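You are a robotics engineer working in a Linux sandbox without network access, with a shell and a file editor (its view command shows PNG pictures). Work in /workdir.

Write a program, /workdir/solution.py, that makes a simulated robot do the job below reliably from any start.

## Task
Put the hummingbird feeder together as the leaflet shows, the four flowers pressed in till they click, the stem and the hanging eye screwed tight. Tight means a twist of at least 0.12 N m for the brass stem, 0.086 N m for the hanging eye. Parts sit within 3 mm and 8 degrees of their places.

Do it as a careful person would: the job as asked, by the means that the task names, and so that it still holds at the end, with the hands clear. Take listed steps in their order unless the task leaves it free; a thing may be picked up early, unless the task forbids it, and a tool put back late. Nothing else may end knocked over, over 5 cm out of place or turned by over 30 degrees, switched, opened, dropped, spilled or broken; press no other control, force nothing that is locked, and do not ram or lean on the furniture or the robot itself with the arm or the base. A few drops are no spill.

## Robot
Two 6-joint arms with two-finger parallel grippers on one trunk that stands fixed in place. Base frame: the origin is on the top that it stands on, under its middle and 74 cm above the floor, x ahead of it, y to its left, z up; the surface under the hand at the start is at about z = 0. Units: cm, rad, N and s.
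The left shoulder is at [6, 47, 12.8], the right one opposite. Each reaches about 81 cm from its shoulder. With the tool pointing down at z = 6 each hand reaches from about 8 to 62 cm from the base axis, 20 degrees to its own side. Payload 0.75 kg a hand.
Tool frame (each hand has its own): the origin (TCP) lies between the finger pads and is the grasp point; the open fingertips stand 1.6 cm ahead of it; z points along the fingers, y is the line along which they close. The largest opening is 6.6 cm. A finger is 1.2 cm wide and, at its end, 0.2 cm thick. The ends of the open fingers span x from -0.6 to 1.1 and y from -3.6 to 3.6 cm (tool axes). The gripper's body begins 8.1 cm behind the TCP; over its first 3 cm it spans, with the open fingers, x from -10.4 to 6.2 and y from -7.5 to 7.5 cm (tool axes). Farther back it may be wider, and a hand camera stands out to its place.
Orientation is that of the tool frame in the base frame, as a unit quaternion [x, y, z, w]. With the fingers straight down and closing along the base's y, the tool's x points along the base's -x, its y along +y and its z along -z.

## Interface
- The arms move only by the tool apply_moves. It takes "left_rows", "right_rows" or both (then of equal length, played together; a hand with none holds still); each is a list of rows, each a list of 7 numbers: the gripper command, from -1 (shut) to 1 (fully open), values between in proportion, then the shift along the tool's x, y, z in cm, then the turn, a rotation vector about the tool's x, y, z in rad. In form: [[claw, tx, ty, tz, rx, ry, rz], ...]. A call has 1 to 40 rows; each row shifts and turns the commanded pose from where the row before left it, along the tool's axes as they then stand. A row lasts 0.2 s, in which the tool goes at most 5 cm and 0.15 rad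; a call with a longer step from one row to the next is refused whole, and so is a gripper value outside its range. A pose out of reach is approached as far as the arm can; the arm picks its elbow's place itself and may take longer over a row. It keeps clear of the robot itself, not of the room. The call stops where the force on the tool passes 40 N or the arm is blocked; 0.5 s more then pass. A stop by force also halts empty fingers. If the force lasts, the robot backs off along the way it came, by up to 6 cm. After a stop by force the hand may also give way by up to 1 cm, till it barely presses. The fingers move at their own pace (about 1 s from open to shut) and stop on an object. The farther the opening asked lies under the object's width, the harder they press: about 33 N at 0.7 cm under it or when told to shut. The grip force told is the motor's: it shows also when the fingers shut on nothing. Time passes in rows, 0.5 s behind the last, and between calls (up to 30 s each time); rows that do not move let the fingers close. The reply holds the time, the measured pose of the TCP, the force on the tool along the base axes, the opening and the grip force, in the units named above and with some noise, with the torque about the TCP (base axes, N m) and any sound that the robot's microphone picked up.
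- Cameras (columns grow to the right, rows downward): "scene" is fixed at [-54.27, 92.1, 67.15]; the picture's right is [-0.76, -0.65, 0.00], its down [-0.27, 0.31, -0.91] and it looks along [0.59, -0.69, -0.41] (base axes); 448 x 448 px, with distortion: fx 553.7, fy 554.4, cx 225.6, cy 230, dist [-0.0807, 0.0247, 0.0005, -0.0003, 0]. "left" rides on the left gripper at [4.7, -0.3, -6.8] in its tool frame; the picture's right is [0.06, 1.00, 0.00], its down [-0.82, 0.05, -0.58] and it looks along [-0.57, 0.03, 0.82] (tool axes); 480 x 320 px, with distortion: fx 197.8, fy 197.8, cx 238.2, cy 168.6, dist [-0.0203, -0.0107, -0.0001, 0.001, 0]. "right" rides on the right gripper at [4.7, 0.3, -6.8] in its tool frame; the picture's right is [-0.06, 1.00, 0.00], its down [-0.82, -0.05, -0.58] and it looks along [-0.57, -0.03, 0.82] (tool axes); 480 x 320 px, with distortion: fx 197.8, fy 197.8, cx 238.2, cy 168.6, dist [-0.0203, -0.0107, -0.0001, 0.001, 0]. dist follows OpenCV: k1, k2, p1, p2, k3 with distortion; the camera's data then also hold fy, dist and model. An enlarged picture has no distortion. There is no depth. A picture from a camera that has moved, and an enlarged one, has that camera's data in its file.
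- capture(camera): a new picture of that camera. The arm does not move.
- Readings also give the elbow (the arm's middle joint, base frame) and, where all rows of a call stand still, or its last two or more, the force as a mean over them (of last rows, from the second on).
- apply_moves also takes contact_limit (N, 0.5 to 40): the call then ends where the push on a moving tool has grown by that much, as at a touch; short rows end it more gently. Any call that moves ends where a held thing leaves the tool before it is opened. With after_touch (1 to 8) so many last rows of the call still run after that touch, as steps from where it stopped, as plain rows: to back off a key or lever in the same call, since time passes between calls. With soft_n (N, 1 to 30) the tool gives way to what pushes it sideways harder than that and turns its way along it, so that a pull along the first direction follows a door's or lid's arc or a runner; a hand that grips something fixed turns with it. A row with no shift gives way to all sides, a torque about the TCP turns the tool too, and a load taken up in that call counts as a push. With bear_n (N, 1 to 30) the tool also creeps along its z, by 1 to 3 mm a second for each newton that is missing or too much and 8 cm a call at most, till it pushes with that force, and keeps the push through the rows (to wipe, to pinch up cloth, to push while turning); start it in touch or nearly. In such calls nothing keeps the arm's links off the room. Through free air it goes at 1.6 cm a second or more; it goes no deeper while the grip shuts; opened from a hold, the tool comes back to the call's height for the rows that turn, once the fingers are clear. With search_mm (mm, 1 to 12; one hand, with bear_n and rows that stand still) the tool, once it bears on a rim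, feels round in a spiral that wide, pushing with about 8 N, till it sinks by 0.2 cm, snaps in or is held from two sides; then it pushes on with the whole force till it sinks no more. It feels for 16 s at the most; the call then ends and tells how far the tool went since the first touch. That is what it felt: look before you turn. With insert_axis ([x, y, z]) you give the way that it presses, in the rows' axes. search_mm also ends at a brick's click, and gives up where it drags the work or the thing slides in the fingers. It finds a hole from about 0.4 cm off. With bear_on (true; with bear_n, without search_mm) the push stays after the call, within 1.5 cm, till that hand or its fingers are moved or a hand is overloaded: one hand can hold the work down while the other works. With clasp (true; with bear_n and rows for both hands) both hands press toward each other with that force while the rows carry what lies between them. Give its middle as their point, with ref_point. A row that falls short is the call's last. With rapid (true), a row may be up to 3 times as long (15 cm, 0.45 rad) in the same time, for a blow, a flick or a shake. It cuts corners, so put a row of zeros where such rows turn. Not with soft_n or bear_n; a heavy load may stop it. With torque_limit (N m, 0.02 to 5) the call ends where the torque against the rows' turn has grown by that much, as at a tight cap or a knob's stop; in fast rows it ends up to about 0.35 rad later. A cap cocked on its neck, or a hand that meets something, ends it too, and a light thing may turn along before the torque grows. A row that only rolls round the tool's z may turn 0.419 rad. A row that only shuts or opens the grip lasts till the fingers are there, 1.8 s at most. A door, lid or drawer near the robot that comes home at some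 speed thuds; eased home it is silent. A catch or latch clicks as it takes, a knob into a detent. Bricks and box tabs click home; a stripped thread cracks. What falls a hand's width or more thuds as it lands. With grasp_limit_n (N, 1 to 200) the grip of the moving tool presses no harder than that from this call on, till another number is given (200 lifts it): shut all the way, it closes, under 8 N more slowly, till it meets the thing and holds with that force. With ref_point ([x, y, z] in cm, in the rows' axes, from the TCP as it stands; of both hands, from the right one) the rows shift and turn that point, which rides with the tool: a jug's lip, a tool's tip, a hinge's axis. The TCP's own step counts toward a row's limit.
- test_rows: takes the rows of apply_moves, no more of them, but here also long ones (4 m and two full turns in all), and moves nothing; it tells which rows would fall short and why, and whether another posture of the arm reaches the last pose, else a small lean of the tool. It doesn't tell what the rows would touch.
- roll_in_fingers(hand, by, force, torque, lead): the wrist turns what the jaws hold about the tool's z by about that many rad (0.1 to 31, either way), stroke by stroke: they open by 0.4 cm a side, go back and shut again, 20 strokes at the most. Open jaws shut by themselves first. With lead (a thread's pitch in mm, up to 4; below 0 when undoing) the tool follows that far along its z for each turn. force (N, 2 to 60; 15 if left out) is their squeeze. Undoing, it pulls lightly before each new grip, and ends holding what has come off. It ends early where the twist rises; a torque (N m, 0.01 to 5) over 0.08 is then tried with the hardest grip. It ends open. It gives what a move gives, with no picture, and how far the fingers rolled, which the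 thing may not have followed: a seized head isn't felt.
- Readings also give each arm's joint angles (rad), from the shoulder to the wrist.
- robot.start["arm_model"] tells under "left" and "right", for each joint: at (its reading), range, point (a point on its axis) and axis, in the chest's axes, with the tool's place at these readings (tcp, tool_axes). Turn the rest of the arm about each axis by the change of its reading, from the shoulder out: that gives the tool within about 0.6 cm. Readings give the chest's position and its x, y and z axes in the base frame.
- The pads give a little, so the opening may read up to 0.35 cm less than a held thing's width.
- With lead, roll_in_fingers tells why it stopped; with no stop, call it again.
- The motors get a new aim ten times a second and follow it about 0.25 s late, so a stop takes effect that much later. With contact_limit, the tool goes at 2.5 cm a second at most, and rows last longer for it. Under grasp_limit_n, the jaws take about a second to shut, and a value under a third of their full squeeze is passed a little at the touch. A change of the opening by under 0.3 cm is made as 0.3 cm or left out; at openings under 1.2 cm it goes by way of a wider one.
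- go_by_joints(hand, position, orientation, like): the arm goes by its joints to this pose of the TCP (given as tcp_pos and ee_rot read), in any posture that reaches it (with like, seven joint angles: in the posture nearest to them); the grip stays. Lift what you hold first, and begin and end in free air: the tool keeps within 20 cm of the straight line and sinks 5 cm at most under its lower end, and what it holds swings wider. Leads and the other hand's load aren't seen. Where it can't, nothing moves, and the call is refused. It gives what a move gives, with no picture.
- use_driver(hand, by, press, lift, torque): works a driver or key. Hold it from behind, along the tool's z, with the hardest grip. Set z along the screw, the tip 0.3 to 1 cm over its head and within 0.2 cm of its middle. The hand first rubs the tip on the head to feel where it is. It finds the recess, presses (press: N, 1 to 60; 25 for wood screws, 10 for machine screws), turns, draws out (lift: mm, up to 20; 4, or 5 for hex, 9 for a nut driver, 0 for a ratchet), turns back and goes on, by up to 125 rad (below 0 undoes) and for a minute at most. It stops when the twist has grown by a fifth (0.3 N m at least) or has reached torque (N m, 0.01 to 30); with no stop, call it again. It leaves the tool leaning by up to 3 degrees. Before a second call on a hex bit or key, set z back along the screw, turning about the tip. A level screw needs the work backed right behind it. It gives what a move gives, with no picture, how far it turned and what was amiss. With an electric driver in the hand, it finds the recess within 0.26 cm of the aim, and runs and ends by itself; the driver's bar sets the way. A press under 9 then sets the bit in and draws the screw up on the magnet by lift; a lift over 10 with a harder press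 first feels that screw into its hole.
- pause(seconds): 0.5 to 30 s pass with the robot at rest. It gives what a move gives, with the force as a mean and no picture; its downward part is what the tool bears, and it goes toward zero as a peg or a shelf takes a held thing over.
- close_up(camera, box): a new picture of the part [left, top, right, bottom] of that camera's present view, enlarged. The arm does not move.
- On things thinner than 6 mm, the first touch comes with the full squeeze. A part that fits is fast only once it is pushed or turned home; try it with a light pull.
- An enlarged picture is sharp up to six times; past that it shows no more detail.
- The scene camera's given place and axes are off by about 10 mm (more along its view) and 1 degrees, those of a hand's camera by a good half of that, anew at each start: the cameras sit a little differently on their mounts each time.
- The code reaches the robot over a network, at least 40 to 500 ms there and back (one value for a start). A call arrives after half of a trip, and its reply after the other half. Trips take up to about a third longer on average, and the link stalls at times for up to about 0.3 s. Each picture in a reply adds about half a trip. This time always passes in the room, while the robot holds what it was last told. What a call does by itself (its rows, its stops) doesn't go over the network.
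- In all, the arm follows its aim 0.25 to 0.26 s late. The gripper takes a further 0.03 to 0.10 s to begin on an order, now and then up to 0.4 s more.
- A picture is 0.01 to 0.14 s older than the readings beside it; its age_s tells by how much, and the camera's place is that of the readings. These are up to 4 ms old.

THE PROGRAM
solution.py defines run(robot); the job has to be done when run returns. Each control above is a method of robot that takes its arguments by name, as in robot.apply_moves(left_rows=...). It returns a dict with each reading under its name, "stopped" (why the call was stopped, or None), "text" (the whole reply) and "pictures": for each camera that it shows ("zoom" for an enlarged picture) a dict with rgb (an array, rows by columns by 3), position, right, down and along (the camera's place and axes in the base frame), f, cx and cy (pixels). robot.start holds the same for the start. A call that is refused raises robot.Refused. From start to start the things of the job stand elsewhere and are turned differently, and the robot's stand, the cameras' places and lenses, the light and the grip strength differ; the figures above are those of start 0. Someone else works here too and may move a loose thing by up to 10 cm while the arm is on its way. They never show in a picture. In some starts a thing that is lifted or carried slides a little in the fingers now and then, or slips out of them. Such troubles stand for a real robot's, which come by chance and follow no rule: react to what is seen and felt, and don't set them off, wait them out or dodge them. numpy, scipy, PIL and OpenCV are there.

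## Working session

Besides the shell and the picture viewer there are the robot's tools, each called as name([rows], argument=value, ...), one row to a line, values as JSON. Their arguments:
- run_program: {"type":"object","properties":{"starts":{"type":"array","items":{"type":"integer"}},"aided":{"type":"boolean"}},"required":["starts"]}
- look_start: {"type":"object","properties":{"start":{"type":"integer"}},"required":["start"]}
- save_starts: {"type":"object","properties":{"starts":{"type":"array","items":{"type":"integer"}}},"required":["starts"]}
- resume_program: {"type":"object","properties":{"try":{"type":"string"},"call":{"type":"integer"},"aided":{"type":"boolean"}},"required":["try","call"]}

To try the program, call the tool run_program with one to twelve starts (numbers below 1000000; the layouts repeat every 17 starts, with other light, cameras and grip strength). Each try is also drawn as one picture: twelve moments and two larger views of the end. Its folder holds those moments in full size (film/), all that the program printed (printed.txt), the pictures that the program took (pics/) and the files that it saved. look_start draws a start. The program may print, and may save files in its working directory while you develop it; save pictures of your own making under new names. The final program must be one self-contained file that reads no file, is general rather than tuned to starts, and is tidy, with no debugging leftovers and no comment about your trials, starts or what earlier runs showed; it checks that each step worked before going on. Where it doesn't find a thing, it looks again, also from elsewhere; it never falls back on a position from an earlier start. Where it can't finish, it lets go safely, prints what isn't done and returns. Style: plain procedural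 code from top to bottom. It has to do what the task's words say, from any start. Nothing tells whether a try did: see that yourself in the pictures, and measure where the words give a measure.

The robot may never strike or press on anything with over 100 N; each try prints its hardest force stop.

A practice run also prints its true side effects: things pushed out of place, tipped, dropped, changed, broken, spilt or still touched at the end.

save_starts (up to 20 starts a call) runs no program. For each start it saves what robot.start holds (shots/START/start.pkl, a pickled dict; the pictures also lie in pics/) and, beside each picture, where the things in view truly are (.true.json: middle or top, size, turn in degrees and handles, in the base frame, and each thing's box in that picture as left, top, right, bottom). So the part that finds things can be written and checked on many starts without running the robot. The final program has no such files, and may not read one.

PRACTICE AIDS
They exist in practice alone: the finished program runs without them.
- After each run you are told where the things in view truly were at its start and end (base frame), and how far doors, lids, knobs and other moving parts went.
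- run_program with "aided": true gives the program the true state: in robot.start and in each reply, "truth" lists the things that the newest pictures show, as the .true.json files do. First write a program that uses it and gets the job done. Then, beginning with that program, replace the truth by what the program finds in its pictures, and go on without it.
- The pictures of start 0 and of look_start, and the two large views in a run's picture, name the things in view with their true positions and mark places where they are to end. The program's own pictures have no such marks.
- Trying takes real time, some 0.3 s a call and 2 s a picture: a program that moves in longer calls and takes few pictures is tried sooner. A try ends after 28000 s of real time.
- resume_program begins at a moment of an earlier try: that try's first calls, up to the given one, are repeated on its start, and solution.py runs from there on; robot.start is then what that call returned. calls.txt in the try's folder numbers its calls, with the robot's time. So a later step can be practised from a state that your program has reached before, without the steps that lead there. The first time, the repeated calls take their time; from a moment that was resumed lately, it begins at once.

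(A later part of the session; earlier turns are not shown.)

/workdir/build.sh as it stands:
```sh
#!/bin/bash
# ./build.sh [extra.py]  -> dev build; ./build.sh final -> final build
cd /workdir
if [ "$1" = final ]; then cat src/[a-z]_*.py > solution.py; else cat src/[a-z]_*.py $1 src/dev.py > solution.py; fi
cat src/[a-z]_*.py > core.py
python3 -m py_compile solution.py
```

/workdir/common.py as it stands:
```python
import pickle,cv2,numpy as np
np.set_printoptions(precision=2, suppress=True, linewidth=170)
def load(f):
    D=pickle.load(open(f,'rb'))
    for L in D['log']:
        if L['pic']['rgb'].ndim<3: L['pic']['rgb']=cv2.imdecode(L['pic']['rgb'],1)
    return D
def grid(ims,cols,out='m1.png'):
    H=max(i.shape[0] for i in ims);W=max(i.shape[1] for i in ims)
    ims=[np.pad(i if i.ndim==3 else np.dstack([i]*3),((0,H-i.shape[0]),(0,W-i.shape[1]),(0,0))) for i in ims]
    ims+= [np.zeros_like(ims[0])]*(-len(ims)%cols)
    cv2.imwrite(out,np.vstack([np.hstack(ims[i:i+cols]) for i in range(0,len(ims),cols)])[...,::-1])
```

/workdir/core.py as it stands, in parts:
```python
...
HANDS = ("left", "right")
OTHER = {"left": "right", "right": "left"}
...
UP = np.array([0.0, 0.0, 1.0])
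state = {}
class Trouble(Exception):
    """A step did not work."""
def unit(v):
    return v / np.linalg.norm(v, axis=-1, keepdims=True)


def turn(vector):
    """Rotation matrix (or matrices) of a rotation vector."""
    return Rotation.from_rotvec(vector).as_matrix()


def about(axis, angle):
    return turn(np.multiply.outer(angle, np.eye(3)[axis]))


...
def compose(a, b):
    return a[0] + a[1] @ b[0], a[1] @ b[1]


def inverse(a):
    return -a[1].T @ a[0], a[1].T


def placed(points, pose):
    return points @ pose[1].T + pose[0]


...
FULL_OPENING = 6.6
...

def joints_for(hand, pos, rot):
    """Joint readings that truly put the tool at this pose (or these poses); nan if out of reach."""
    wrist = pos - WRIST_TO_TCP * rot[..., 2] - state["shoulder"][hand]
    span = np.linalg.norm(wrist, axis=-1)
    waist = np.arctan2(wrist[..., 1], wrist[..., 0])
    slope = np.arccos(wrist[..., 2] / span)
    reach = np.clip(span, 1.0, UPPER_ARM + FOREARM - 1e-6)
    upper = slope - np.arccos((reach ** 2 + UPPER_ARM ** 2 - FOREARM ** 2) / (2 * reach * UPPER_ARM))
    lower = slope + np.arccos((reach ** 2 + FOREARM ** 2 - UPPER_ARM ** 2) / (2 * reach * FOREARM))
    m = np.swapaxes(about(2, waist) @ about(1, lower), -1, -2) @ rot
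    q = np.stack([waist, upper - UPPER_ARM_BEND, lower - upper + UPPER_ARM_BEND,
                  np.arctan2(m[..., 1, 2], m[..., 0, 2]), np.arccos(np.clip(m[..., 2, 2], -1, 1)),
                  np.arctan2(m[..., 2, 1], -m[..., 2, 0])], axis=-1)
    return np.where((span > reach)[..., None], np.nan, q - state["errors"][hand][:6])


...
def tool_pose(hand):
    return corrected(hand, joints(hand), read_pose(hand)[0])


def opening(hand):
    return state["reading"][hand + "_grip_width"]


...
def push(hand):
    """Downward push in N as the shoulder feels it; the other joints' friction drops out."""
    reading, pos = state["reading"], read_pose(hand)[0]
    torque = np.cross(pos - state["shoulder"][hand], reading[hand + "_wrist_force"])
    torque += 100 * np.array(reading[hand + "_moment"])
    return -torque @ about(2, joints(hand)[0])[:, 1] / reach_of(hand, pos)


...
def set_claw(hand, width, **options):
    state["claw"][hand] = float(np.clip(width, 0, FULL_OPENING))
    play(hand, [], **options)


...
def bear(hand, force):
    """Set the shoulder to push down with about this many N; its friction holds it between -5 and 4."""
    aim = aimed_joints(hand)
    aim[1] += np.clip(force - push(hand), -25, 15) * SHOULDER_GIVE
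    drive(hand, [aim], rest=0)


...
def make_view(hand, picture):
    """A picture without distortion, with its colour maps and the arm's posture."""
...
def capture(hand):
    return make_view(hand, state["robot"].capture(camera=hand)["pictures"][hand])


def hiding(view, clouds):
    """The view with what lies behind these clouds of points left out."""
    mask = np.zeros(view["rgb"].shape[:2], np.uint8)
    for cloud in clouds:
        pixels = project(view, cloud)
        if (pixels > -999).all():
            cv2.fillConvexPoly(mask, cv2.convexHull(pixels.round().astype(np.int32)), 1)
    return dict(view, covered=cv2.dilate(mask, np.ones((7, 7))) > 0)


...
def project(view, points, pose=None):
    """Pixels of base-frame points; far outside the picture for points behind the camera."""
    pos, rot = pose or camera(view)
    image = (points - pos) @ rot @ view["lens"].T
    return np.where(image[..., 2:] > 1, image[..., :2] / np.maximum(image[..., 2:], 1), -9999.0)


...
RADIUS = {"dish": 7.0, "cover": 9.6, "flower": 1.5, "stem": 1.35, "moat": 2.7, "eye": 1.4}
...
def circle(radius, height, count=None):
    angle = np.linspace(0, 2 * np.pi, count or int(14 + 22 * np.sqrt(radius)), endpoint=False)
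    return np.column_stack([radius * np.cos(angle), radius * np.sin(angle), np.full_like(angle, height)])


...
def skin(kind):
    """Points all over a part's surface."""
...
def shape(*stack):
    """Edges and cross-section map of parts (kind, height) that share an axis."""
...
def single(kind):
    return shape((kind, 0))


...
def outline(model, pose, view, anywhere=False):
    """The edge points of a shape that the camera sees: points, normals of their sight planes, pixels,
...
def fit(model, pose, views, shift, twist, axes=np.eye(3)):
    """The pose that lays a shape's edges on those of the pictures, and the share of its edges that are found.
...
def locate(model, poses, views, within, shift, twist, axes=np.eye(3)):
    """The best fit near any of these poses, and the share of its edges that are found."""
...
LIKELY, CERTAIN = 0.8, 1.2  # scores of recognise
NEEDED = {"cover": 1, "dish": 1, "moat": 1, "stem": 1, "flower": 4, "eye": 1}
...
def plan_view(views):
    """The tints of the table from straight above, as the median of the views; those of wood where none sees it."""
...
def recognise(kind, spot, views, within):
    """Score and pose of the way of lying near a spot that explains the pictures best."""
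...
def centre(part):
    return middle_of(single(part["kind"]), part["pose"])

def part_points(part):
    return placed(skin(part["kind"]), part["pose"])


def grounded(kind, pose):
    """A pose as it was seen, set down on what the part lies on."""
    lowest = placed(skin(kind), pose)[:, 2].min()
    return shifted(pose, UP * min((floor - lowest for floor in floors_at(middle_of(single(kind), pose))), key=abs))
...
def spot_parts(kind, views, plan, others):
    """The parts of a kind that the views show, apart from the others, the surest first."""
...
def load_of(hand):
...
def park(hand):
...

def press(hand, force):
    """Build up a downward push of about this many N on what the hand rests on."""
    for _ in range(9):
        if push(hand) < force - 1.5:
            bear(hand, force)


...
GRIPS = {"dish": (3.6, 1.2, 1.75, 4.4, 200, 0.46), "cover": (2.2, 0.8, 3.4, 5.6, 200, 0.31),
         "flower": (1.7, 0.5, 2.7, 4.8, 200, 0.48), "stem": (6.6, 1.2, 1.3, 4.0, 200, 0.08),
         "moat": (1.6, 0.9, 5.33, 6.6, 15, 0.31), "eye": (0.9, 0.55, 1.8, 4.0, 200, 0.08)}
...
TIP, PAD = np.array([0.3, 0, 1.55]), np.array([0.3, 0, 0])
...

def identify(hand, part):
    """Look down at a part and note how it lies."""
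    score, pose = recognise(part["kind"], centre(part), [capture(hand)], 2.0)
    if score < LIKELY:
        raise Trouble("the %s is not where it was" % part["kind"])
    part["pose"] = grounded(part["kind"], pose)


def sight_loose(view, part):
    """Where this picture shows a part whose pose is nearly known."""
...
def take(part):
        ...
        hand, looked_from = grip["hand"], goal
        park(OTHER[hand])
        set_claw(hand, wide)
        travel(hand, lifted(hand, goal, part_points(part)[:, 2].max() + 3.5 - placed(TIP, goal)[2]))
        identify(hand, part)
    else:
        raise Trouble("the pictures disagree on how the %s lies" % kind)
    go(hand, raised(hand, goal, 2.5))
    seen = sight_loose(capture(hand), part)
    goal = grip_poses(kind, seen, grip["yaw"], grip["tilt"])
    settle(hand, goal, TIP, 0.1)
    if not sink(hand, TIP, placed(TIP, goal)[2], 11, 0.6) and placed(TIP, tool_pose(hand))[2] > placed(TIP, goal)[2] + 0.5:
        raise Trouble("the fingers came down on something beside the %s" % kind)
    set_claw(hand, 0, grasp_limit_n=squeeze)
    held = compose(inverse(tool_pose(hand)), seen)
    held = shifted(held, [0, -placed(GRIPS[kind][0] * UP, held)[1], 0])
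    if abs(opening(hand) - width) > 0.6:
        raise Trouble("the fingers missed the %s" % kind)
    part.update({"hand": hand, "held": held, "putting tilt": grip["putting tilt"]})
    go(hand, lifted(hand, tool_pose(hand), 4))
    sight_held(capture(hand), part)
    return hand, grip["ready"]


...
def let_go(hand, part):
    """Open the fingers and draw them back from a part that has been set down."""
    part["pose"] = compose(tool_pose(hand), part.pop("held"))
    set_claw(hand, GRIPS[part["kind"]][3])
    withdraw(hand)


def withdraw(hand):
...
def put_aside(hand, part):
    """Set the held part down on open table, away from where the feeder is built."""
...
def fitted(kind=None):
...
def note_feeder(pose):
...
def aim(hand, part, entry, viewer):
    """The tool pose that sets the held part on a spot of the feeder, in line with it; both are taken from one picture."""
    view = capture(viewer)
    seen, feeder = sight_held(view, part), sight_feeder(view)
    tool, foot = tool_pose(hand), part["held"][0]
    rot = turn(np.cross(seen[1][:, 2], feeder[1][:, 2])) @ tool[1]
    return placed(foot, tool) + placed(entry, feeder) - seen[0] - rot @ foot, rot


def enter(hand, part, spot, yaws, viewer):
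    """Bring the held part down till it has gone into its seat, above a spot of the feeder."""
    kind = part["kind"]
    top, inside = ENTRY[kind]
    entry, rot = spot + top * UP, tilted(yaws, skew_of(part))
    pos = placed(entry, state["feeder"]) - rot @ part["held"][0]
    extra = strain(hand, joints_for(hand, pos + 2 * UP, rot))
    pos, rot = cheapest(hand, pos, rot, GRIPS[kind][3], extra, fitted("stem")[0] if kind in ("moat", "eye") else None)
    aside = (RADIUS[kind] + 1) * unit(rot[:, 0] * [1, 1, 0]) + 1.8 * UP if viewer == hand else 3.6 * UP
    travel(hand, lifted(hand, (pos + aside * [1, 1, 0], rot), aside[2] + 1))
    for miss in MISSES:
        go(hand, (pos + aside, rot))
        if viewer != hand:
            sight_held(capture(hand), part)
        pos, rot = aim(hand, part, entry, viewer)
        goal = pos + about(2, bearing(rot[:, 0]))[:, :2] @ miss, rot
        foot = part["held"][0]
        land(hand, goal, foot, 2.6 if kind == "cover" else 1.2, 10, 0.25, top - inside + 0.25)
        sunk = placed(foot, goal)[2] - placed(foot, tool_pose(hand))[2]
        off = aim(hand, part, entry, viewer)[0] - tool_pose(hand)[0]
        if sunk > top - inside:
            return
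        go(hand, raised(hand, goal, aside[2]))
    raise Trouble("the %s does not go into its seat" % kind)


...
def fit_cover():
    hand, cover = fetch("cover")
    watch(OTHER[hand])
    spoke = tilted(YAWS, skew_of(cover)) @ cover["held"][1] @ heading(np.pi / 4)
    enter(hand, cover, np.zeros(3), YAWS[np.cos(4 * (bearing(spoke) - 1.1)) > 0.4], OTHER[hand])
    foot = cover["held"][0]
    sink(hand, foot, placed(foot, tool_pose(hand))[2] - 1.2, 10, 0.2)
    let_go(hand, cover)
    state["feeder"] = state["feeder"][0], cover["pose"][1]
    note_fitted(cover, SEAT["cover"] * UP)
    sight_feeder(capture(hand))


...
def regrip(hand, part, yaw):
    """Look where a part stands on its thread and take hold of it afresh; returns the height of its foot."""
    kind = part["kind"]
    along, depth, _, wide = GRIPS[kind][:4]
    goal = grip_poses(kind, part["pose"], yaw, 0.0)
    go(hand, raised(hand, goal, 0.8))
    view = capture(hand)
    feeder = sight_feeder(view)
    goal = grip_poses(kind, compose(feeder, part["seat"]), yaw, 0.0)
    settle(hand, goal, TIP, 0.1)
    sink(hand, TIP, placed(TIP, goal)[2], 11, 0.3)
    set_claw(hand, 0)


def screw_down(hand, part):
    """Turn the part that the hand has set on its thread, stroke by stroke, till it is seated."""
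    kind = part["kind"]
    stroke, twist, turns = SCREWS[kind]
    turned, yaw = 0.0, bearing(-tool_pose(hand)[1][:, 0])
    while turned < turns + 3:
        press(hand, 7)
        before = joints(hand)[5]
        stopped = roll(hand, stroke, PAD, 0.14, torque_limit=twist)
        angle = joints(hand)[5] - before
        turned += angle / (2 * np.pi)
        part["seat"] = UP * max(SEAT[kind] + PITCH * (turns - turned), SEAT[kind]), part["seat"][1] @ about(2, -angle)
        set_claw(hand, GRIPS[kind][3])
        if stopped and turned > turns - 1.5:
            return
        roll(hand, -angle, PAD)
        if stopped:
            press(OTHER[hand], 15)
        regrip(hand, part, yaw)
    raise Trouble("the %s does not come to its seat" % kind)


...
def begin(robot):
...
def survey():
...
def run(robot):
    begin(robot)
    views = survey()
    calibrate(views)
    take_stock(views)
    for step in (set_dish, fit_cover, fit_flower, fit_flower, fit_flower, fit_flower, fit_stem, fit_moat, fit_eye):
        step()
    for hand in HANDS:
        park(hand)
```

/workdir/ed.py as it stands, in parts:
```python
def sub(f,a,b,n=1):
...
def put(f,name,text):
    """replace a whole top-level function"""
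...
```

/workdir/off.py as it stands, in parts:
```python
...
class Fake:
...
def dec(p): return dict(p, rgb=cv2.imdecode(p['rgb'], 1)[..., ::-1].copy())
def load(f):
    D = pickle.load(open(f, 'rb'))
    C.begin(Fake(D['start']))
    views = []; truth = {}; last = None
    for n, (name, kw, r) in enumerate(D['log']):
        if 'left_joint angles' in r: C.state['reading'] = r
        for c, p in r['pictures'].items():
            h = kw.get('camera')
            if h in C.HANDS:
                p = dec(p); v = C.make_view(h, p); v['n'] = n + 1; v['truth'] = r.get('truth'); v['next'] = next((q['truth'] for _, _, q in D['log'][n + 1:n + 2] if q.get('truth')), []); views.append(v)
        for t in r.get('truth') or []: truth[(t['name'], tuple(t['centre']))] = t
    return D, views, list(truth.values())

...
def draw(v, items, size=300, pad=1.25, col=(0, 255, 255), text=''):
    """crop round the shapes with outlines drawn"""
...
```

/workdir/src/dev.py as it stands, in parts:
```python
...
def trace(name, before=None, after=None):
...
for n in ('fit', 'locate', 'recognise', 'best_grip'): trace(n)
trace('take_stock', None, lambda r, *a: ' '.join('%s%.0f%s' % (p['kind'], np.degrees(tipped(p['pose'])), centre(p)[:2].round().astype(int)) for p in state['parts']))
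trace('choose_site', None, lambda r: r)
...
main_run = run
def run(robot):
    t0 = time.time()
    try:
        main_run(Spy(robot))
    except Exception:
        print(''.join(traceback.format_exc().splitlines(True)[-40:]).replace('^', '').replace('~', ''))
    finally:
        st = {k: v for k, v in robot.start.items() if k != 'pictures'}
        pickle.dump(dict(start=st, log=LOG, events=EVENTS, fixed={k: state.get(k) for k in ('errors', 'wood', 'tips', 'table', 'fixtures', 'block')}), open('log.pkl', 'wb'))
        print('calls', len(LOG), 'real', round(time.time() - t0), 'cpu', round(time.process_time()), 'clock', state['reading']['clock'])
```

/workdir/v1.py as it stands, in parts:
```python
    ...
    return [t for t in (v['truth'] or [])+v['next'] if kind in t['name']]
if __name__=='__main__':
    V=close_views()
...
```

run_program(starts=[9,12,13], aided=true)

```text
start 9: the program ran to its end; ended at 234 s after 86 calls; force stops 0; side effects: none; picture: runs/032_start9/film.png
truly, at the start (base frame, cm): nectar dish middle [31.7, 15.4, 3.0], turned -10.0 degrees; feeder cover middle [36.7, 40.1, 1.4], turned 27.0 degrees; ant moat middle [46.0, -3.7, 1.0], turned 138.0 degrees; feeder flower middle [44.1, 5.1, 1.1], turned -169.0 degrees; feeder flower middle [24.7, -25.8, 1.1], turned -126.0 degrees; feeder flower middle [21.5, 0.6, 1.1], turned -36.0 degrees; feeder flower middle [7.0, -25.6, 1.1], turned -179.0 degrees; brass stem middle [36.6, -5.5, 7.3], turned 94.0 degrees; hanging eye middle [18.7, -19.2, 0.7], turned 73.0 degrees; small drying block middle [34.1, -9.7, 1.3], turned -86.0 degrees; feeder leaflet middle [62.1, 5.4, 13.3], turned -91.0 degrees
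truly, at the end (base frame, cm): nectar dish middle [29.6, 22.7, 3.0], turned -10.0 degrees; feeder cover middle [36.7, 40.1, 1.4], turned 27.0 degrees; ant moat middle [46.0, -3.7, 1.0], turned 138.0 degrees; feeder flower middle [44.1, 5.1, 1.1], turned -169.0 degrees; feeder flower middle [24.7, -25.8, 1.1], turned -126.0 degrees; feeder flower middle [7.0, -25.6, 1.1], turned -179.0 degrees; brass stem middle [36.6, -5.5, 7.3], turned 94.0 degrees; hanging eye middle [18.7, -19.2, 0.7], turned 73.0 degrees; small drying block middle [34.1, -9.7, 1.3], turned -86.0 degrees; feeder leaflet middle [62.1, 5.4, 13.3], turned -91.0 degrees
  52   147  take_stock: cover0[37 40] dish2[32 15] moat1[46 -4] stem0[36 -6] flower0[44  5] flower0[  7 -26] flower0[ 25 -26] flower0[21  0] eye97[ 18 -19]
  52   147  set_dish =====
  52   147   choose_site: [18.  0.  0.]
  52   147   take flower
  55   179    identify: left 1.34 flower [21.45  0.36  0.98] t0 | true t0 err [-0.05 -0.24 -0.12]  grip {'cost': 0.27, 'yaw': 4.97, 'tilt': 0.0, 'ready': 1.0, 'putting tilt': 0.0}
  57   181    sight_loose: 0.64 flower [21.46  0.35  0.99] t0 | true t0 err [-0.04 -0.25 -0.11]
  64   192    sink: True gap -0.08 L tip [21.47  0.36  1.01] push 1.4 w 4.81
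  67   195    sight_held: 0.59 flower [21.54  0.33  4.92] t2 | true t0 err [ 0.04 -0.57 -0.48]  held [-0.08  0.04  2.86] ax [0.04 0.  ]
  67   195   take: L tip [21.41  0.65  5.13] push -6.7 w 2.62 True skew -0.04 foot [-0.08  0.04  2.86]
  67   195   put_down flower
  72   211    sight_held: 0.64 flower [10.27 12.71  2.97] t3 | true t1 err [ 0.07 -0.49 -0.33]  held [0.05 0.08 2.89] ax [0.04 0.  ]
  81   223    sink: False gap 0.68 L tip [10.09 13.63  1.  ] push 12.9 w 2.62
  83   227   put_down: flower [10.21 13.46  1.1 ] t0 | true t0 err [ 0.11 -0.44  0.  ]
  83   227   take dish
Traceback (most recent call last):
  File "solution.py", line 1753, in run
    main_run(Spy(robot))
    
  File "solution.py", line 1679, in run
    step()
    
  File "solution.py", line 1718, in g
    try: r = f(*a, **k)
             
  File "solution.py", line 1461, in set_dish
    put_down(take(dish)[0], dish, site[None])
             
  File "solution.py", line 1718, in g
    try: r = f(*a, **k)
             
  File "solution.py", line 1243, in take
    identify(hand, part)
    
  File "solution.py", line 1718, in g
    try: r = f(*a, **k)
             
  File "solution.py", line 1197, in identify
    raise Trouble("the %s is not where it was" % part["kind"])
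<run_path>.Trouble: the dish is not where it was

calls 86 real 230 cpu 27 clock 232.9

start 12: the program ran to its end; ended at 423 s after 239 calls; force stops 0; side effects: none; picture: runs/032_start12/film.png
truly, at the start (base frame, cm): nectar dish middle [39.2, 6.8, 3.0], turned -109.0 degrees; feeder cover middle [27.3, 30.4, 1.4], turned -157.0 degrees; ant moat middle [42.1, -25.8, 1.0], turned 107.0 degrees; feeder flower middle [38.6, -11.4, 1.1], turned 92.0 degrees; feeder flower middle [23.3, 14.5, 1.1], turned 86.0 degrees; feeder flower middle [26.6, 1.7, 1.1], turned -38.0 degrees; feeder flower middle [18.6, 3.7, 1.1], turned 42.0 degrees; brass stem middle [27.4, -13.2, 7.3], turned 96.0 degrees; hanging eye middle [13.6, -14.9, 0.7], turned -54.0 degrees; small drying block middle [25.0, -17.4, 1.3], turned -84.0 degrees; feeder leaflet middle [60.9, 6.1, 13.3], turned -90.0 degrees
truly, at the end (base frame, cm): nectar dish middle [17.0, -0.6, 3.0], turned -18.0 degrees; feeder cover middle [16.9, -0.6, 3.5], turned -157.0 degrees; ant moat middle [42.1, -25.8, 1.0], turned 107.0 degrees; feeder flower middle [38.6, -11.4, 1.1], turned 92.0 degrees; feeder flower middle [23.3, 14.5, 1.1], turned 86.0 degrees; feeder flower middle [39.8, 21.1, 1.1], turned -68.0 degrees; feeder flower middle [15.1, 3.7, 3.5], turned 68.0 degrees; brass stem middle [27.4, -13.2, 7.3], turned 96.0 degrees; hanging eye middle [13.6, -14.9, 0.7], turned -54.0 degrees; small drying block middle [25.0, -17.4, 1.3], turned -84.0 degrees; feeder leaflet middle [60.9, 6.1, 13.3], turned -90.0 degrees
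p -0.06 L tip [17.76  0.04  3.96] push -0.1 w 3.16
 183   348    sight_held: 0.64 cover [17.74  0.17  3.94] t3 | true t3 err [ 0.24 -0.13 -0.06]  held [ 0.27 -0.04  2.87] ax [ 0.   -0.01]
 183   348    sight_feeder: 0.43 dish [17.48 -0.68  2.96] t0 | true t0 err [-0.02 -0.98 -0.04] lean [0. 0.]
 183   348    aim: move [-0.49  0.84  1.22] true [0.  0.  1.8]
 192   358   sink: False gap 0.65 L tip [17.83  0.01  3.41] push 10.8 w 3.19
 195   361   sight_feeder: 0.70 cover [17.46 -0.67  3.4 ] t0 | true t0 err [ 0.36 -0.37 -0.1 ] lean [0. 0.]
 195   361  fit_flower =====
 195   361   take flower
 201   382    identify: left 1.26 flower [10.16 13.53  0.98] t0 | true t0 err [ 0.26 -0.47 -0.12]  grip {'cost': 0.22, 'yaw': 4.97, 'tilt': 0.0, 'ready': 1.0, 'putting tilt': 0.0}
 203   384    sight_loose: 0.58 flower [10.18 13.49  1.  ] t0 | true t0 err [ 0.28 -0.51 -0.1 ]
 210   392    sink: True gap -0.05 L tip [10.2  13.45  1.05] push 3.2 w 4.77
 213   395    sight_held: 0.60 flower [10.15 13.61  4.49] t1 | true t1 err [ 0.35 -0.69 -0.51]  held [ 0.08 -0.05  3.05] ax [0.01 0.  ]
 213   395   take: L tip [10.14 13.83  4.89] push -6.9 w 2.67 True skew -0.01 foot [ 0.08 -0.05  3.05]
 213   395   enter flower
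 216   399    sight_held: 0.59 flower [14.11  5.09  6.19] t3 | true t1 err [ 0.71 -0.71 -0.81]  held [-0.16 -0.06  3.35] ax [0.05 0.  ]
 216   399    sight_feeder: 0.70 cover [17.4  -0.71  3.39] t0 | true t0 err [ 0.3  -0.41 -0.11] lean [0. 0.]
 216   399    aim: move [-2.03  0.   -1.97] true z -2.60
 226   411    sink: True gap -0.01 L tip [15.34  4.04  4.34] push 3.3 w 2.67
 227   411    sight_held: 0.61 flower [15.54  3.77  3.73] t1 | true t3 err [ 0.64 -0.73 -0.67]  held [-0.14 -0.05  3.24] ax [ 0.07 -0.  ]
 227   411    sight_feeder: 0.62 cover [17.41 -0.68  3.45] t0 | true t0 err [ 0.31 -0.38 -0.05] lean [ 0.   -0.01]
 227   411    aim: move [-0.09  0.05  0.6 ] true z 0.00
 236   420   press_home: False L tip [15.42  3.83  4.21] push 24.7 w 2.67
 239   423   sight_feeder: 0.69 cover [17.23 -1.    3.44] t0 | true t0 err [ 0.33 -0.4  -0.06] lean [0.01 0.  ]
Traceback (most recent call last):
  File "solution.py", line 1753, in run
    main_run(Spy(robot))
    
  File "solution.py", line 1679, in run
    step()
    
  File "solution.py", line 1718, in g
    try: r = f(*a, **k)
             
  File "solution.py", line 1505, in fit_flower
    raise Trouble("a flower did not click")
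<run_path>.Trouble: a flower did not click

calls 239 real 450 cpu 38 clock 422.9

start 13: the program ran to its end; ended at 261 s after 121 calls; force stops 0; side effects: hf cover is still touched; picture: runs/032_start13/film.png
truly, at the start (base frame, cm): nectar dish middle [31.1, -3.4, 3.0], turned -98.0 degrees; feeder cover middle [16.9, 19.9, 1.4], turned -4.0 degrees; ant moat middle [3.1, -23.6, 1.0], turned 74.0 degrees; feeder flower middle [43.4, -20.9, 1.1], turned -13.0 degrees; feeder flower middle [37.9, -17.0, 1.1], turned -67.0 degrees; feeder flower middle [18.4, -15.2, 1.1], turned 68.0 degrees; feeder flower middle [31.7, -15.6, 1.1], turned -121.0 degrees; brass stem middle [29.3, -26.5, 7.3], turned 90.0 degrees; hanging eye middle [34.7, -41.2, 0.7], turned -50.0 degrees; small drying block middle [26.5, -30.5, 1.3], turned -90.0 degrees
truly, at the end (base frame, cm): nectar dish middle [17.1, -0.2, 3.0], turned -22.0 degrees; feeder cover middle [17.1, -0.1, 3.5], turned -77.0 degrees; ant moat middle [3.1, -23.6, 1.0], turned 74.0 degrees; feeder flower middle [43.4, -20.9, 1.1], turned -13.0 degrees; feeder flower middle [37.9, -17.0, 1.1], turned -67.0 degrees; feeder flower middle [18.4, -15.2, 1.1], turned 68.0 degrees; feeder flower middle [31.7, -15.6, 1.1], turned -121.0 degrees; brass stem middle [29.3, -26.5, 7.3], turned 90.0 degrees; hanging eye middle [34.7, -41.2, 0.7], turned -50.0 degrees; small drying block middle [26.5, -30.5, 1.3], turned -90.0 degrees; feeder leaflet middle [60.7, -3.6, 13.3], turned -90.0 degrees
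.41  2.33] push 9.6 w 1.70
  80   198   put_down: dish [17.86 -0.22  2.95] t0 | true t0 err [ 0.76  0.18 -0.05]
  80   198  fit_cover =====
  80   198   take cover
  85   212    identify: left 1.47 cover [17.82 19.88  1.38] t0 | true t0 err [ 0.92 -0.02 -0.02]  grip {'cost': 0.17, 'yaw': 5.24, 'tilt': 0.0, 'ready': 1.0, 'putting tilt': -0.01}
  87   214    sight_loose: 0.64 cover [17.79 19.86  1.4 ] t0 | true t0 err [ 0.89 -0.04 -0.  ]
  93   221    sink: True gap 0.02 L tip [17.91 19.92  1.46] push 4.0 w 5.60
  96   224    sight_held: 0.52 cover [17.69 20.31  4.89] t1 | true t0 err [ 0.89  0.01 -0.01]  held [0.28 0.06 2.96] ax [-0.01 -0.  ]
  96   224   take: L tip [17.63 20.31  4.95] push -8.3 w 3.35 True skew 0.01 foot [0.28 0.06 2.96]
  98   232   enter cover
 103   241    sight_held: 0.53 cover [18.02 -0.52  9.1 ] t1 | true t1 err [ 0.82 -0.02  0.1 ]  held [0.36 0.08 2.96] ax [ 0.01 -0.  ]
 104   241    sight_held: 0.57 cover [18.07 -0.16  9.04] t1 | true t1 err [0.87 0.34 0.04]  held [0.36 0.08 2.96] ax [ 0.01 -0.  ]
 104   241    sight_feeder: 0.51 dish [18.02  0.05  2.57] t2 | true t0 err [ 0.92  0.45 -0.43] lean [-0.01  0.03]
 104   241    aim: move [ 0.15  0.21 -4.27] true [-0.    0.14 -3.6 ]
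 120   260    sink: True gap 0.06 L tip [17.84 -0.05  3.6 ] push 3.3 w 3.35
 121   260    sight_held: 0.61 cover [18.02  0.27  3.44] t0 | true t0 err [ 0.92  0.37 -0.06]  held [0.36 0.08 2.96] ax [ 0.01 -0.  ]
Traceback (most recent call last):
  File "solution.py", line 1753, in run
    main_run(Spy(robot))
    
  File "solution.py", line 1679, in run
    step()
    
  File "solution.py", line 1718, in g
    try: r = f(*a, **k)
             
  File "solution.py", line 1470, in fit_cover
    enter(hand, cover, np.zeros(3), YAWS[np.cos(4 * (bearing(spoke) - 1.1)) > 0.4], OTHER[hand])
    
  File "solution.py", line 1718, in g
    try: r = f(*a, **k)
             
  File "solution.py", line 1421, in enter
    off = aim(hand, part, entry, viewer)[0] - tool_pose(hand)[0]
          
  File "solution.py", line 1718, in g
    try: r = f(*a, **k)
             
  File "solution.py", line 1396, in aim
    seen, feeder = sight_held(view, part), sight_feeder(view)
                                           
  File "solution.py", line 1718, in g
    try: r = f(*a, **k)
             
  File "solution.py", line 1380, in sight_feeder
    raise Trouble("the feeder is not where it was")
<run_path>.Trouble: the feeder is not where it was

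calls 121 real 275 cpu 38 clock 260.3
```

```bash
cd /workdir && wc -l src/*.py && cat > rv.py <<'E'
"""view fits of a full run: python3 rv.py run n1 n2 ..."""
from off import *
from common import grid
import copy
class Run:
    def __init__(s, name):
        s.name = name; s.D = pickle.load(open(glob.glob('runs/%s/log.pkl' % name)[0], 'rb')); s.log = s.D['log']
    def at(s, n):
        """state and view at picture call n"""
        C.begin(Fake(s.D['start'])); C.state.update(copy.deepcopy(s.D['fixed']))
        C.state['reading'] = next((r for _, _, r in s.log[:n][::-1] if 'left_joint angles' in r), s.D['start'])
        name, kw, r = s.log[n - 1]; C.state.update(copy.deepcopy(r.get('state', {}))); C.state['errors'] = s.D['fixed']['errors']
        if not r['pictures']: return None
        v = C.make_view(kw['camera'], dec(list(r['pictures'].values())[0])); v['truth'] = r.get('truth') or []; v['n'] = n
        return v
    def events(s, n): return [e for e in s.D['events'] if e[0] == n]
def full(v, items, k=2, text=''):
    im = cv2.resize(np.clip(v['rgb'], 0, 255).astype(np.uint8), None, fx=k, fy=k, interpolation=cv2.INTER_CUBIC)
    for (m, p), cl in zip(items, [(0, 255, 255), (255, 0, 255), (0, 255, 0)] * 3):
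        for x, y in (C.outline(m, p, v)[2] + .5) * k - .5: cv2.circle(im, (int(x * 8), int(y * 8)), 7, cl, -1, cv2.LINE_AA, 3)
    cv2.putText(im, text, (2, 14), 0, 0.5, (255, 255, 255), 1, cv2.LINE_AA); return im
def items_of(R, n):
    out = []
    for _, name, pose, kind in R.events(n):
        if name in ('sight_held', 'sight_loose'): out.append((C.single(kind), pose))
        if name == 'sight_feeder': out.append((C.shape(*[(k, round(p['seat'][0][2], 1)) for k in ('cover', 'dish', 'stem', 'moat') for p in C.fitted(k)]), pose))
    return out
if __name__ == '__main__':
    ims = []; crop = False
    for a in sys.argv[1:]:
        if a == '-c': crop = True
        elif '_' in a: R = Run(a)
        else:
            v = R.at(int(a)); it = items_of(R, int(a))
            ims.append(draw(v, it[:1], 400, text=a) if crop else full(v, it, 1.5, R.name + ' ' + a))
    grid(ims, 4 if crop else 2)
E
python3 rv.py 032_start12 203 213 216 227 183 032_start13 104
```

```text
   79 src/a_head.py
  222 src/b_arm.py
  157 src/c_pictures.py
  103 src/d_shapes.py
   78 src/dev.py
  129 src/e_fitting.py
  136 src/f_calibration.py
  176 src/g_finding.py
  134 src/h_room.py
  204 src/i_handling.py
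  303 src/j_assembly.py
   38 src/z_run.py
 1759 total
```

View /workdir/m1.png

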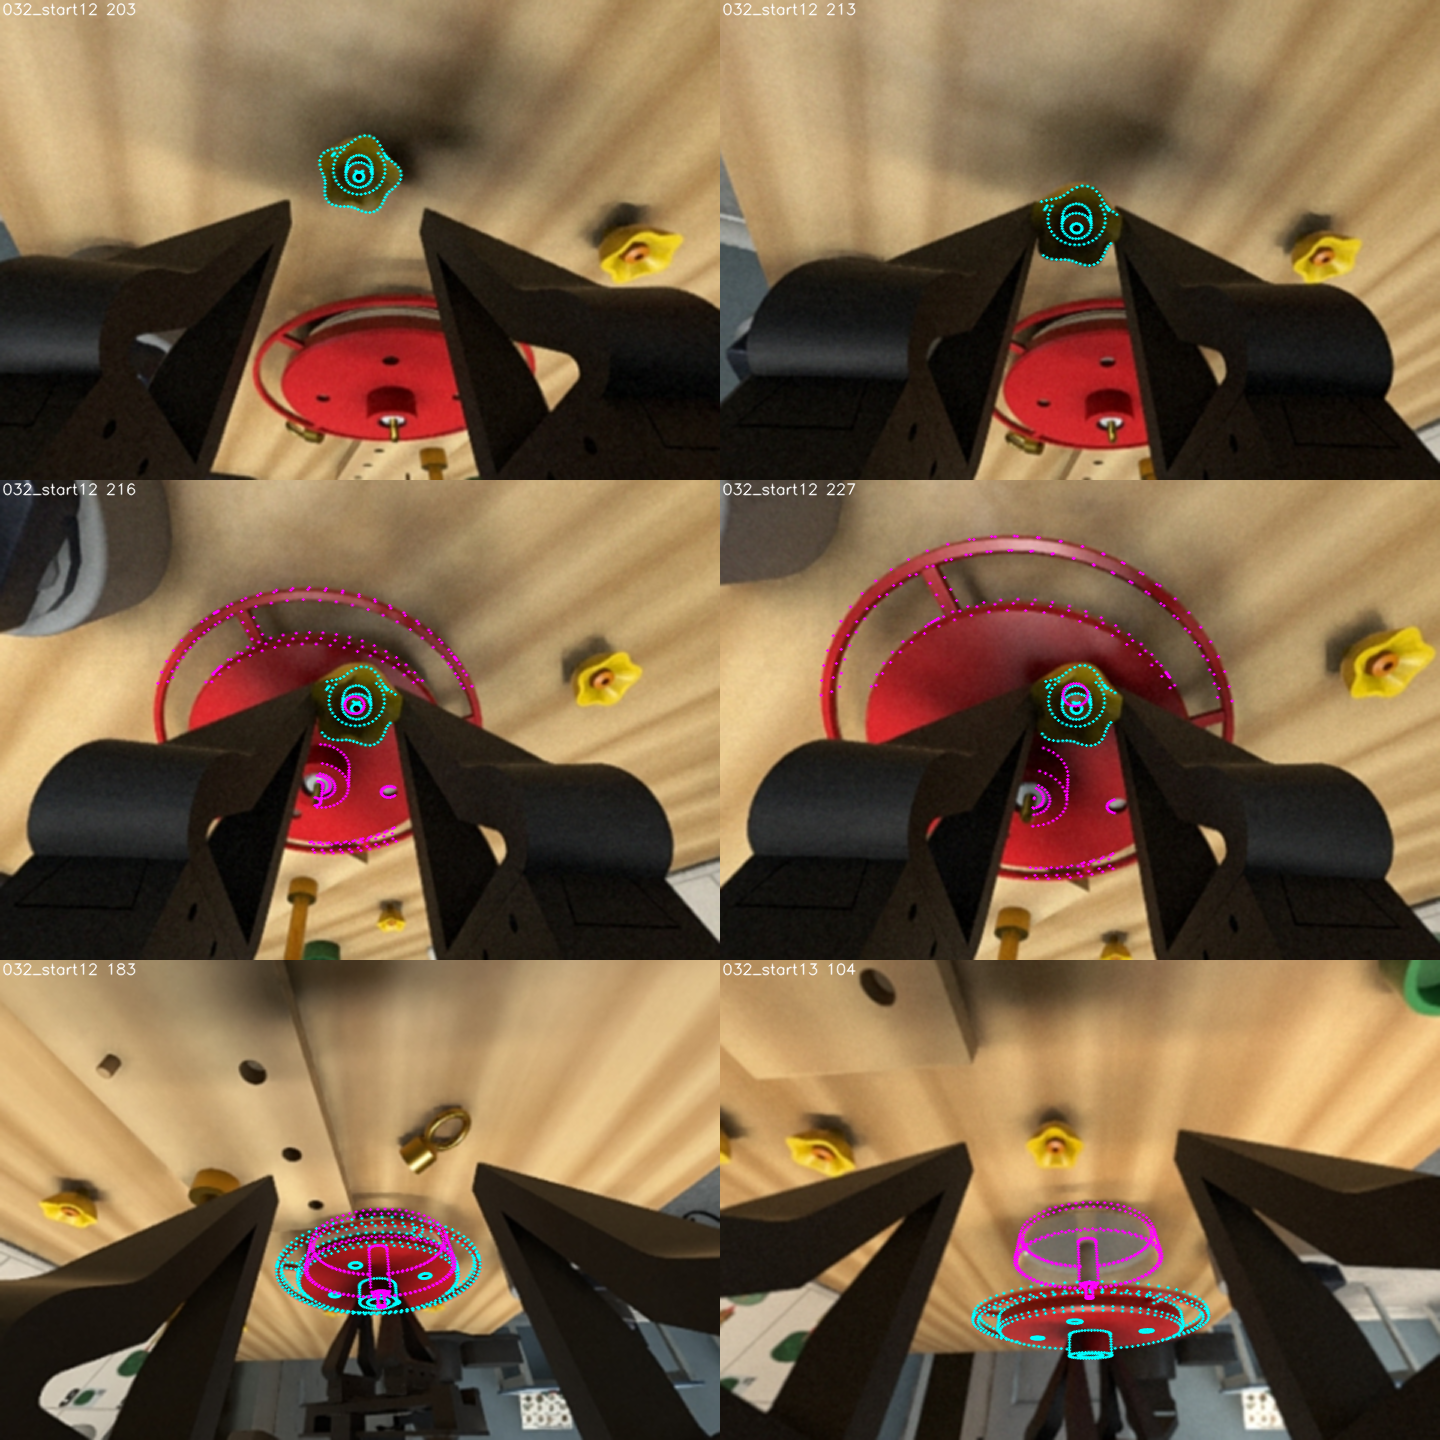

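```bash
cd /workdir && cut -c1-170 runs/032_start12/printed.txt | sed -n 18,52p; python3 - <<'E'
from rv import *
R=Run('032_start12')
print([ (n+1,r['heard']) for n,(_,_,r) in enumerate(R.log) if r['heard']])
for n in range(214,240):
    R.at(n); r=R.log[n-1]
    if r[0]=='apply_moves': print(n,C.placed(C.TIP,C.tool_pose('left')),'%.1f'%C.push('left'),C.opening('left'))
    else: print(n,[(t['name'],t['centre'],t['tilt']) for t in r[2]['truth'] if abs(t['centre'][2]-3.5)<2 or 'cover' in t['name']])
E
```

```text
  96   225    sight_held: 0.58 flower [26.9   1.26  5.17] t1 | true t1 err [ 0.4  -0.44 -0.23]  held [ 0.08 -0.03  2.85] ax [-0.01 -0.01]
  96   225   take: L tip [26.77  1.45  5.37] push -6.9 w 2.67 True skew 0.01 foot [ 0.08 -0.03  2.85]
  96   225   put_down flower
 101   235    sight_held: 0.50 flower [40.41 20.36  2.95] t3 | true t3 err [ 0.31 -0.44 -0.15]  held [ 0.09 -0.    2.85] ax [-0.01 -0.01]
 110   245    sink: False gap 0.87 L tip [40.   20.88  1.18] push 11.4 w 2.67
 112   247   put_down: flower [40.05 20.66  1.1 ] t0 | true t0 err [ 0.25 -0.44  0.  ]
 112   247   take dish
 115   252    identify: left 1.09 dish [39.45  6.45  3.02] t1 | true t0 err [ 0.25 -0.35  0.02]  grip {'cost': 0.33, 'yaw': 5.24, 'tilt': 0.0, 'ready': 1.0, 'putting tilt
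 117   254    sight_loose: 0.56 dish [39.45  6.46  3.03] t2 | true t0 err [ 0.25 -0.34  0.03]
 123   262    sink: True gap -0.03 L tip [39.37  6.58  2.45] push -1.2 w 4.37
 126   265    sight_held: 0.49 dish [39.28  6.6   7.06] t3 | true t0 err [ 0.28 -0.3   0.06]  held [ 0.13 -0.01  3.86] ax [ 0.04 -0.  ]
 126   265   take: L tip [39.27  6.64  6.41] push -7.7 w 1.71 True skew -0.04 foot [ 0.13 -0.01  3.86]
 126   265   put_down dish
 129   274    sight_held: 0.50 dish [18.04 -0.43  5.15] t3 | true t4 err [ 0.34 -0.23  0.05]  held [0.16 0.02 3.9 ] ax [ 0.04 -0.  ]
 138   284    sink: False gap 1.07 L tip [17.76 -0.01  2.39] push 9.1 w 1.71
 140   287   put_down: dish [17.8   0.04  2.95] t0 | true t0 err [ 0.3  -0.26 -0.05]
 140   287  fit_cover =====
 140   287   take cover
 145   298    identify: left 1.55 cover [27.54 30.03  1.41] t0 | true t0 err [ 0.24 -0.37  0.01]  grip {'cost': 0.18, 'yaw': 5.5, 'tilt': 0.0, 'ready': 1.0, 'putting tilt
 147   299    sight_loose: 0.69 cover [27.55 30.04  1.39] t0 | true t0 err [ 0.25 -0.36 -0.01]
 152   305    sink: True gap -0.07 L tip [27.49 30.06  1.37] push 2.0 w 5.58
 155   308    sight_held: 0.54 cover [27.24 30.19  5.35] t0 | true t0 err [ 0.24 -0.31  0.05]  held [ 0.23 -0.04  2.87] ax [ 0.   -0.01]
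 155   308   take: L tip [27.23 30.27  5.33] push -8.1 w 3.16 True skew -0.00 foot [ 0.23 -0.04  2.87]
 157   316   enter cover
 161   324    sight_held: 0.60 cover [17.9  -0.13  9.19] t1 | true t1 err [ 0.3  -0.43 -0.01]  held [ 0.27 -0.04  2.87] ax [ 0.   -0.01]
 162   324    sight_held: 0.64 cover [17.85  0.1   9.13] t1 | true t1 err [ 0.25 -0.2  -0.07]  held [ 0.27 -0.04  2.87] ax [ 0.   -0.01]
 162   324    sight_feeder: 0.66 dish [17.77  0.04  3.13] t2 | true t0 err [ 0.27 -0.26  0.13] lean [ 0.   -0.04]
 162   324    aim: move [ 0.01  0.12 -3.8 ] true [ 0.07  0.07 -3.8 ]
 182   348    sink: True gap -0.06 L tip [17.76  0.04  3.96] push -0.1 w 3.16
 183   348    sight_held: 0.64 cover [17.74  0.17  3.94] t3 | true t3 err [ 0.24 -0.13 -0.06]  held [ 0.27 -0.04  2.87] ax [ 0.   -0.01]
 183   348    sight_feeder: 0.43 dish [17.48 -0.68  2.96] t0 | true t0 err [-0.02 -0.98 -0.04] lean [0. 0.]
 183   348    aim: move [-0.49  0.84  1.22] true [0.  0.  1.8]
 192   358   sink: False gap 0.65 L tip [17.83  0.01  3.41] push 10.8 w 3.19
 195   361   sight_feeder: 0.70 cover [17.46 -0.67  3.4 ] t0 | true t0 err [ 0.36 -0.37 -0.1 ] lean [0. 0.]
 195   361  fit_flower =====
[]
214 [13.6   5.73  7.55] -3.8 2.67
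215 [13.86  5.42  6.89] 3.4 2.67
216 [('nectar dish', [17.2, -0.3, 3.0], 0), ('feeder cover', [17.1, -0.3, 3.5], 0)]
217 [15.43  4.09  5.83] -1.6 2.67
218 [15.43  3.75  6.14] 4.3 2.67
219 [15.52  3.77  5.94] 4.5 2.67
220 [15.46  3.82  5.65] 3.4 2.67
221 [15.45  3.86  5.29] 2.0 2.67
222 [15.46  3.86  5.22] 5.6 2.67
223 [15.43  3.91  4.9 ] 2.5 2.67
224 [15.41  3.99  4.58] 1.6 2.67
225 [15.4   4.03  4.44] 3.5 2.67
226 [15.34  4.04  4.34] 3.3 2.67
227 [('nectar dish', [17.2, -0.3, 3.0], 0), ('feeder cover', [17.1, -0.3, 3.5], 0), ('feeder flower', [14.9, 4.5, 4.4], 3)]
228 [15.33  4.03  4.25] 3.7 2.67
229 [15.33  4.03  4.25] 9.3 2.67
230 [15.34  4.01  4.25] 9.5 2.67
231 [15.35  3.98  4.25] 13.7 2.67
232 [15.34  3.99  4.24] 14.4 2.67
233 [15.36  3.96  4.23] 14.6 2.67
234 [15.38  3.91  4.22] 21.7 2.67
235 [15.4   3.87  4.22] 19.4 2.67
236 [15.42  3.83  4.21] 24.7 2.67
237 [15.68  4.17  3.35] 20.1 4.68
238 [15.31  4.44  7.23] -6.9 4.77
239 [('nectar dish', [17.0, -0.6, 3.0], 0), ('feeder cover', [16.9, -0.6, 3.5], 0), ('feeder flower', [15.1, 3.7, 3.5], 0)]
```

```bash
cd /workdir && python3 - <<'E'
from ed import *
sub('c_','def hiding(','''def look(hand, points):
    """An enlargement of where these points show, unless they fill the picture anyway, and the whole picture."""
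    view = capture(hand)
    pixels, size = project(view, points), np.array(view["rgb"].shape[1::-1])
    half = size * max((np.ptp(pixels, axis=0) / size).max() * 0.6, 0.13)
    if half[0] > 0.36 * size[0]:
        return [view]
    middle = np.clip((pixels.min(axis=0) + pixels.max(axis=0)) / 2, half, size - half)
    box = [int(edge) for edge in (*(middle - half), *(middle + half))]
    return [make_view(hand, state["robot"].close_up(camera=hand, box=box)["pictures"]["zoom"]), view]


def hiding(''')
put('i_','identify','''
def identify(hand, part):
    """Look down at a part and note how it lies."""
    views = look(hand, surroundings(part, 1.5))
    score, pose = recognise(part["kind"], centre(part), views[:1], 2.0)
    if score < LIKELY:
        raise Trouble("the %s is not where it was" % part["kind"])
    part["pose"] = grounded(part["kind"], pose)
''')
put('i_','sight_loose','''
def sight_loose(views, part):
    """Where these pictures show a part whose pose is nearly known."""
    pose, share = locate(single(part["kind"]), [part["pose"]], views[:1], 0.8, [0.5, 0.5, 0.2], [0.02, 0.02, 0.1])
    if share < 0.2:
        raise Trouble("the %s is not where it was" % part["kind"])
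    return pose
''')
put('i_','sight_held','''
def sight_held(views, part):
    """Where these pictures show a held part; the holding hand's own also tell its place in the fingers."""
    kind, hand, tool = part["kind"], part["hand"], tool_pose(part["hand"])
    if abs(opening(hand) - GRIPS[kind][2]) > 0.6:
        raise Trouble("the %s is not in the fingers" % kind)
    own = views[0]["hand"] == hand
    pivots = np.arange(-3, 4) * 0.04 if own and kind in ("stem", "cover", "dish") else [0]
    poses = [compose(tool, compose((TIP - about(1, pivot) @ TIP, about(1, pivot)), part["held"])) for pivot in pivots]
    give = ([0.3, 0.15, 0.06], [0.02, 0.02, 0.15]) if own else ([1, 1, 0.4], [0.02, 0.02, 0.15])
    pose, share = locate(single(kind), poses, views[:1], 0.7 if own else 2.0, *give, tool[1])
    if share < 0.2:
        raise Trouble("the %s does not sit in the fingers as it should" % kind)
    if own:
        part["held"] = compose(inverse(tool), pose)
    return pose
''')
sub('i_','sight_loose(capture(hand), part)','sight_loose(look(hand, surroundings(part, 0.5)), part)')
sub('i_','''    sight_held(capture(hand), part)
    return hand''','''    sight_held(look(hand, surroundings(part, 0.5)), part)
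    return hand''')
sub('i_','''    sight_held(capture(hand), part)
    settle''','''    sight_held(look(hand, surroundings(part, 0.5)), part)
    settle''')
sub('i_','''    part["pose"] = compose(tool_pose(hand), part.pop("held"))
    set_claw''','''    ease(hand)
    part["pose"] = compose(tool_pose(hand), part.pop("held"))
    set_claw''')
sub('g_','''def part_points(part):
    return placed(skin(part["kind"]), part["pose"])
''','''def part_points(part):
    return placed(skin(part["kind"]), compose(tool_pose(part["hand"]), part["held"]) if "held" in part else part["pose"])


def surroundings(part, margin):
    return np.vstack([part_points(part)[::5] + way for way in circle(margin, 0, 6)])
''')
sub('h_','def press(','''def ease(hand):
    """Take the push off what the hand rests on."""
    for _ in range(3):
        if push(hand) > 6:
            bear(hand, 2)


def press(''')
put('j_','sight_feeder','''
def sight_feeder(views, within=1.5):
    """Where these pictures show the feeder, as far as it is built."""
    stack = [(kind, round(part["seat"][0][2], 1)) for kind in ("cover", "dish", "stem", "moat") for part in fitted(kind)]
    in_front = [part_points(part) for part in state["parts"] if "held" in part] + list(map(part_points, fitted("flower")))
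    views = [hiding(view, in_front) for view in views[::-1]]
    turns = np.arange(-6, 7) * 0.12 if fitted("cover") else [0]
    poses = [compose(state["feeder"], (np.zeros(3), about(2, angle))) for angle in turns]
    give = [1, 1, 0.3], [0.015, 0.015, 0.1]
    pose, share = fit(shape(*stack), locate(shape(*stack), poses, views[:1], within, *give)[0], views, *give)
    if share < 0.2:
        raise Trouble("the feeder is not where it was")
    note_feeder(pose)
    return pose
''')
sub('j_','''    view = capture(viewer)
    seen, feeder = sight_held(view, part), sight_feeder(view)
    tool, foot = tool_pose(hand), part["held"][0]
    rot = turn(np.cross(seen[1][:, 2], feeder[1][:, 2])) @ tool[1]
''','''    if viewer != hand:
        sight_held([capture(hand)], part)
    target = part_points(fitted("dish")[0]) if viewer != hand else placed(circle(1, 0) + entry, state["feeder"])
    views = look(viewer, np.vstack([surroundings(part, 0.3), target]))
    seen, feeder = sight_held(views, part), sight_feeder(views)
    tool, foot = tool_pose(hand), part["held"][0]
    rot = turn(np.cross(tool[1] @ part["held"][1][:, 2], feeder[1][:, 2] if viewer == hand else UP)) @ tool[1]
''')
sub('j_','''        if viewer != hand:
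            sight_held(capture(hand), part)
        pos, rot''','''        pos, rot''')
sub('j_','aside = (RADIUS[kind] + 1) * unit(rot[:, 0] * [1, 1, 0]) + 1.8 * UP','aside = (RADIUS[kind] + 0.3) * unit(rot[:, 0] * [-1, -1, 0]) + 1.8 * UP')
sub('j_','''        off = aim(hand, part, entry, viewer)[0] - tool_pose(hand)[0]
''','''        if viewer == hand:
            off = aim(hand, part, entry, viewer)[0] - tool_pose(hand)[0]
''')
sub('j_','sight_feeder(capture(hand))','sight_feeder([capture(hand)])',0)
sub('j_','''    view = capture(hand)
    feeder = sight_feeder(view)
''','''    feeder = sight_feeder([capture(hand)])
''')
sub('j_','''        set_claw(hand, GRIPS[kind][3])
        if stopped and''','''        ease(hand)
        set_claw(hand, GRIPS[kind][3])
        if stopped and''')
sub('z_','''def run(robot):''','''def free_hands():
    """Set down what the hands hold and take them out of the way."""
    for hand in HANDS:
        part = load_of(hand)
        if part and opening(hand) < GRIPS[part["kind"]][2] - 0.6:
            state["parts"] = [other for other in state["parts"] if other is not part]
        elif not part and opening(hand) > 0.3:
            ease(hand)
            set_claw(hand, max(state["claw"][hand], opening(hand) + 1.5))
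        if tool_pose(hand)[0][2] < 22:
            withdraw(hand)
    for hand in HANDS:
        if load_of(hand):
            park(OTHER[hand])
            put_aside(hand, load_of(hand))
        park(hand)
        set_claw(hand, FULL_OPENING)


def look_around():
    views = survey()
    plan = plan_view(views)[0]
    state["parts"] = fitted() if fitted("cover") else []
    for kind, needed in NEEDED.items():
        if len(fitted(kind)) < needed:
            state["parts"] += spot_parts(kind, views, plan, state["parts"])[:needed - len(fitted(kind))]


def run(robot):''')
sub('z_','''    for step in (set_dish, fit_cover, fit_flower, fit_flower, fit_flower, fit_flower, fit_stem, fit_moat, fit_eye):
        step()
''','''    steps = {"dish": set_dish, "cover": fit_cover, "flower": fit_flower, "stem": fit_stem, "moat": fit_moat, "eye": fit_eye}
    setbacks = 0
    while setbacks < 3:
        due = [kind for kind in steps if len(fitted(kind)) < NEEDED[kind]]
        if not due:
            break
        try:
            steps[due[0]]()
        except Trouble as trouble:
            print("Trouble:", trouble)
            setbacks += 1
            free_hands()
            look_around()
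''')
sub('/workdir/src/dev',"trace('take_stock', None,","for n in ('take_stock', 'look_around'): trace(n, None,")
sub('/workdir/src/dev',"print(''.join(traceback.format_exc().splitlines(True)[-40:]).replace('^', '').replace('~', ''))","print(' > '.join('%s:%d' % (f.name, f.lineno) for f in traceback.extract_tb(sys.exc_info()[2]) if f.name != 'g'), repr(sys.exc_info()[1]))")
sub('/workdir/src/dev',"        print('calls'","        print('\\n' * 3 + (' ' * 79 + '\\n') * 40, 'calls'")
E
./build.sh
```

```text
(no output)
```

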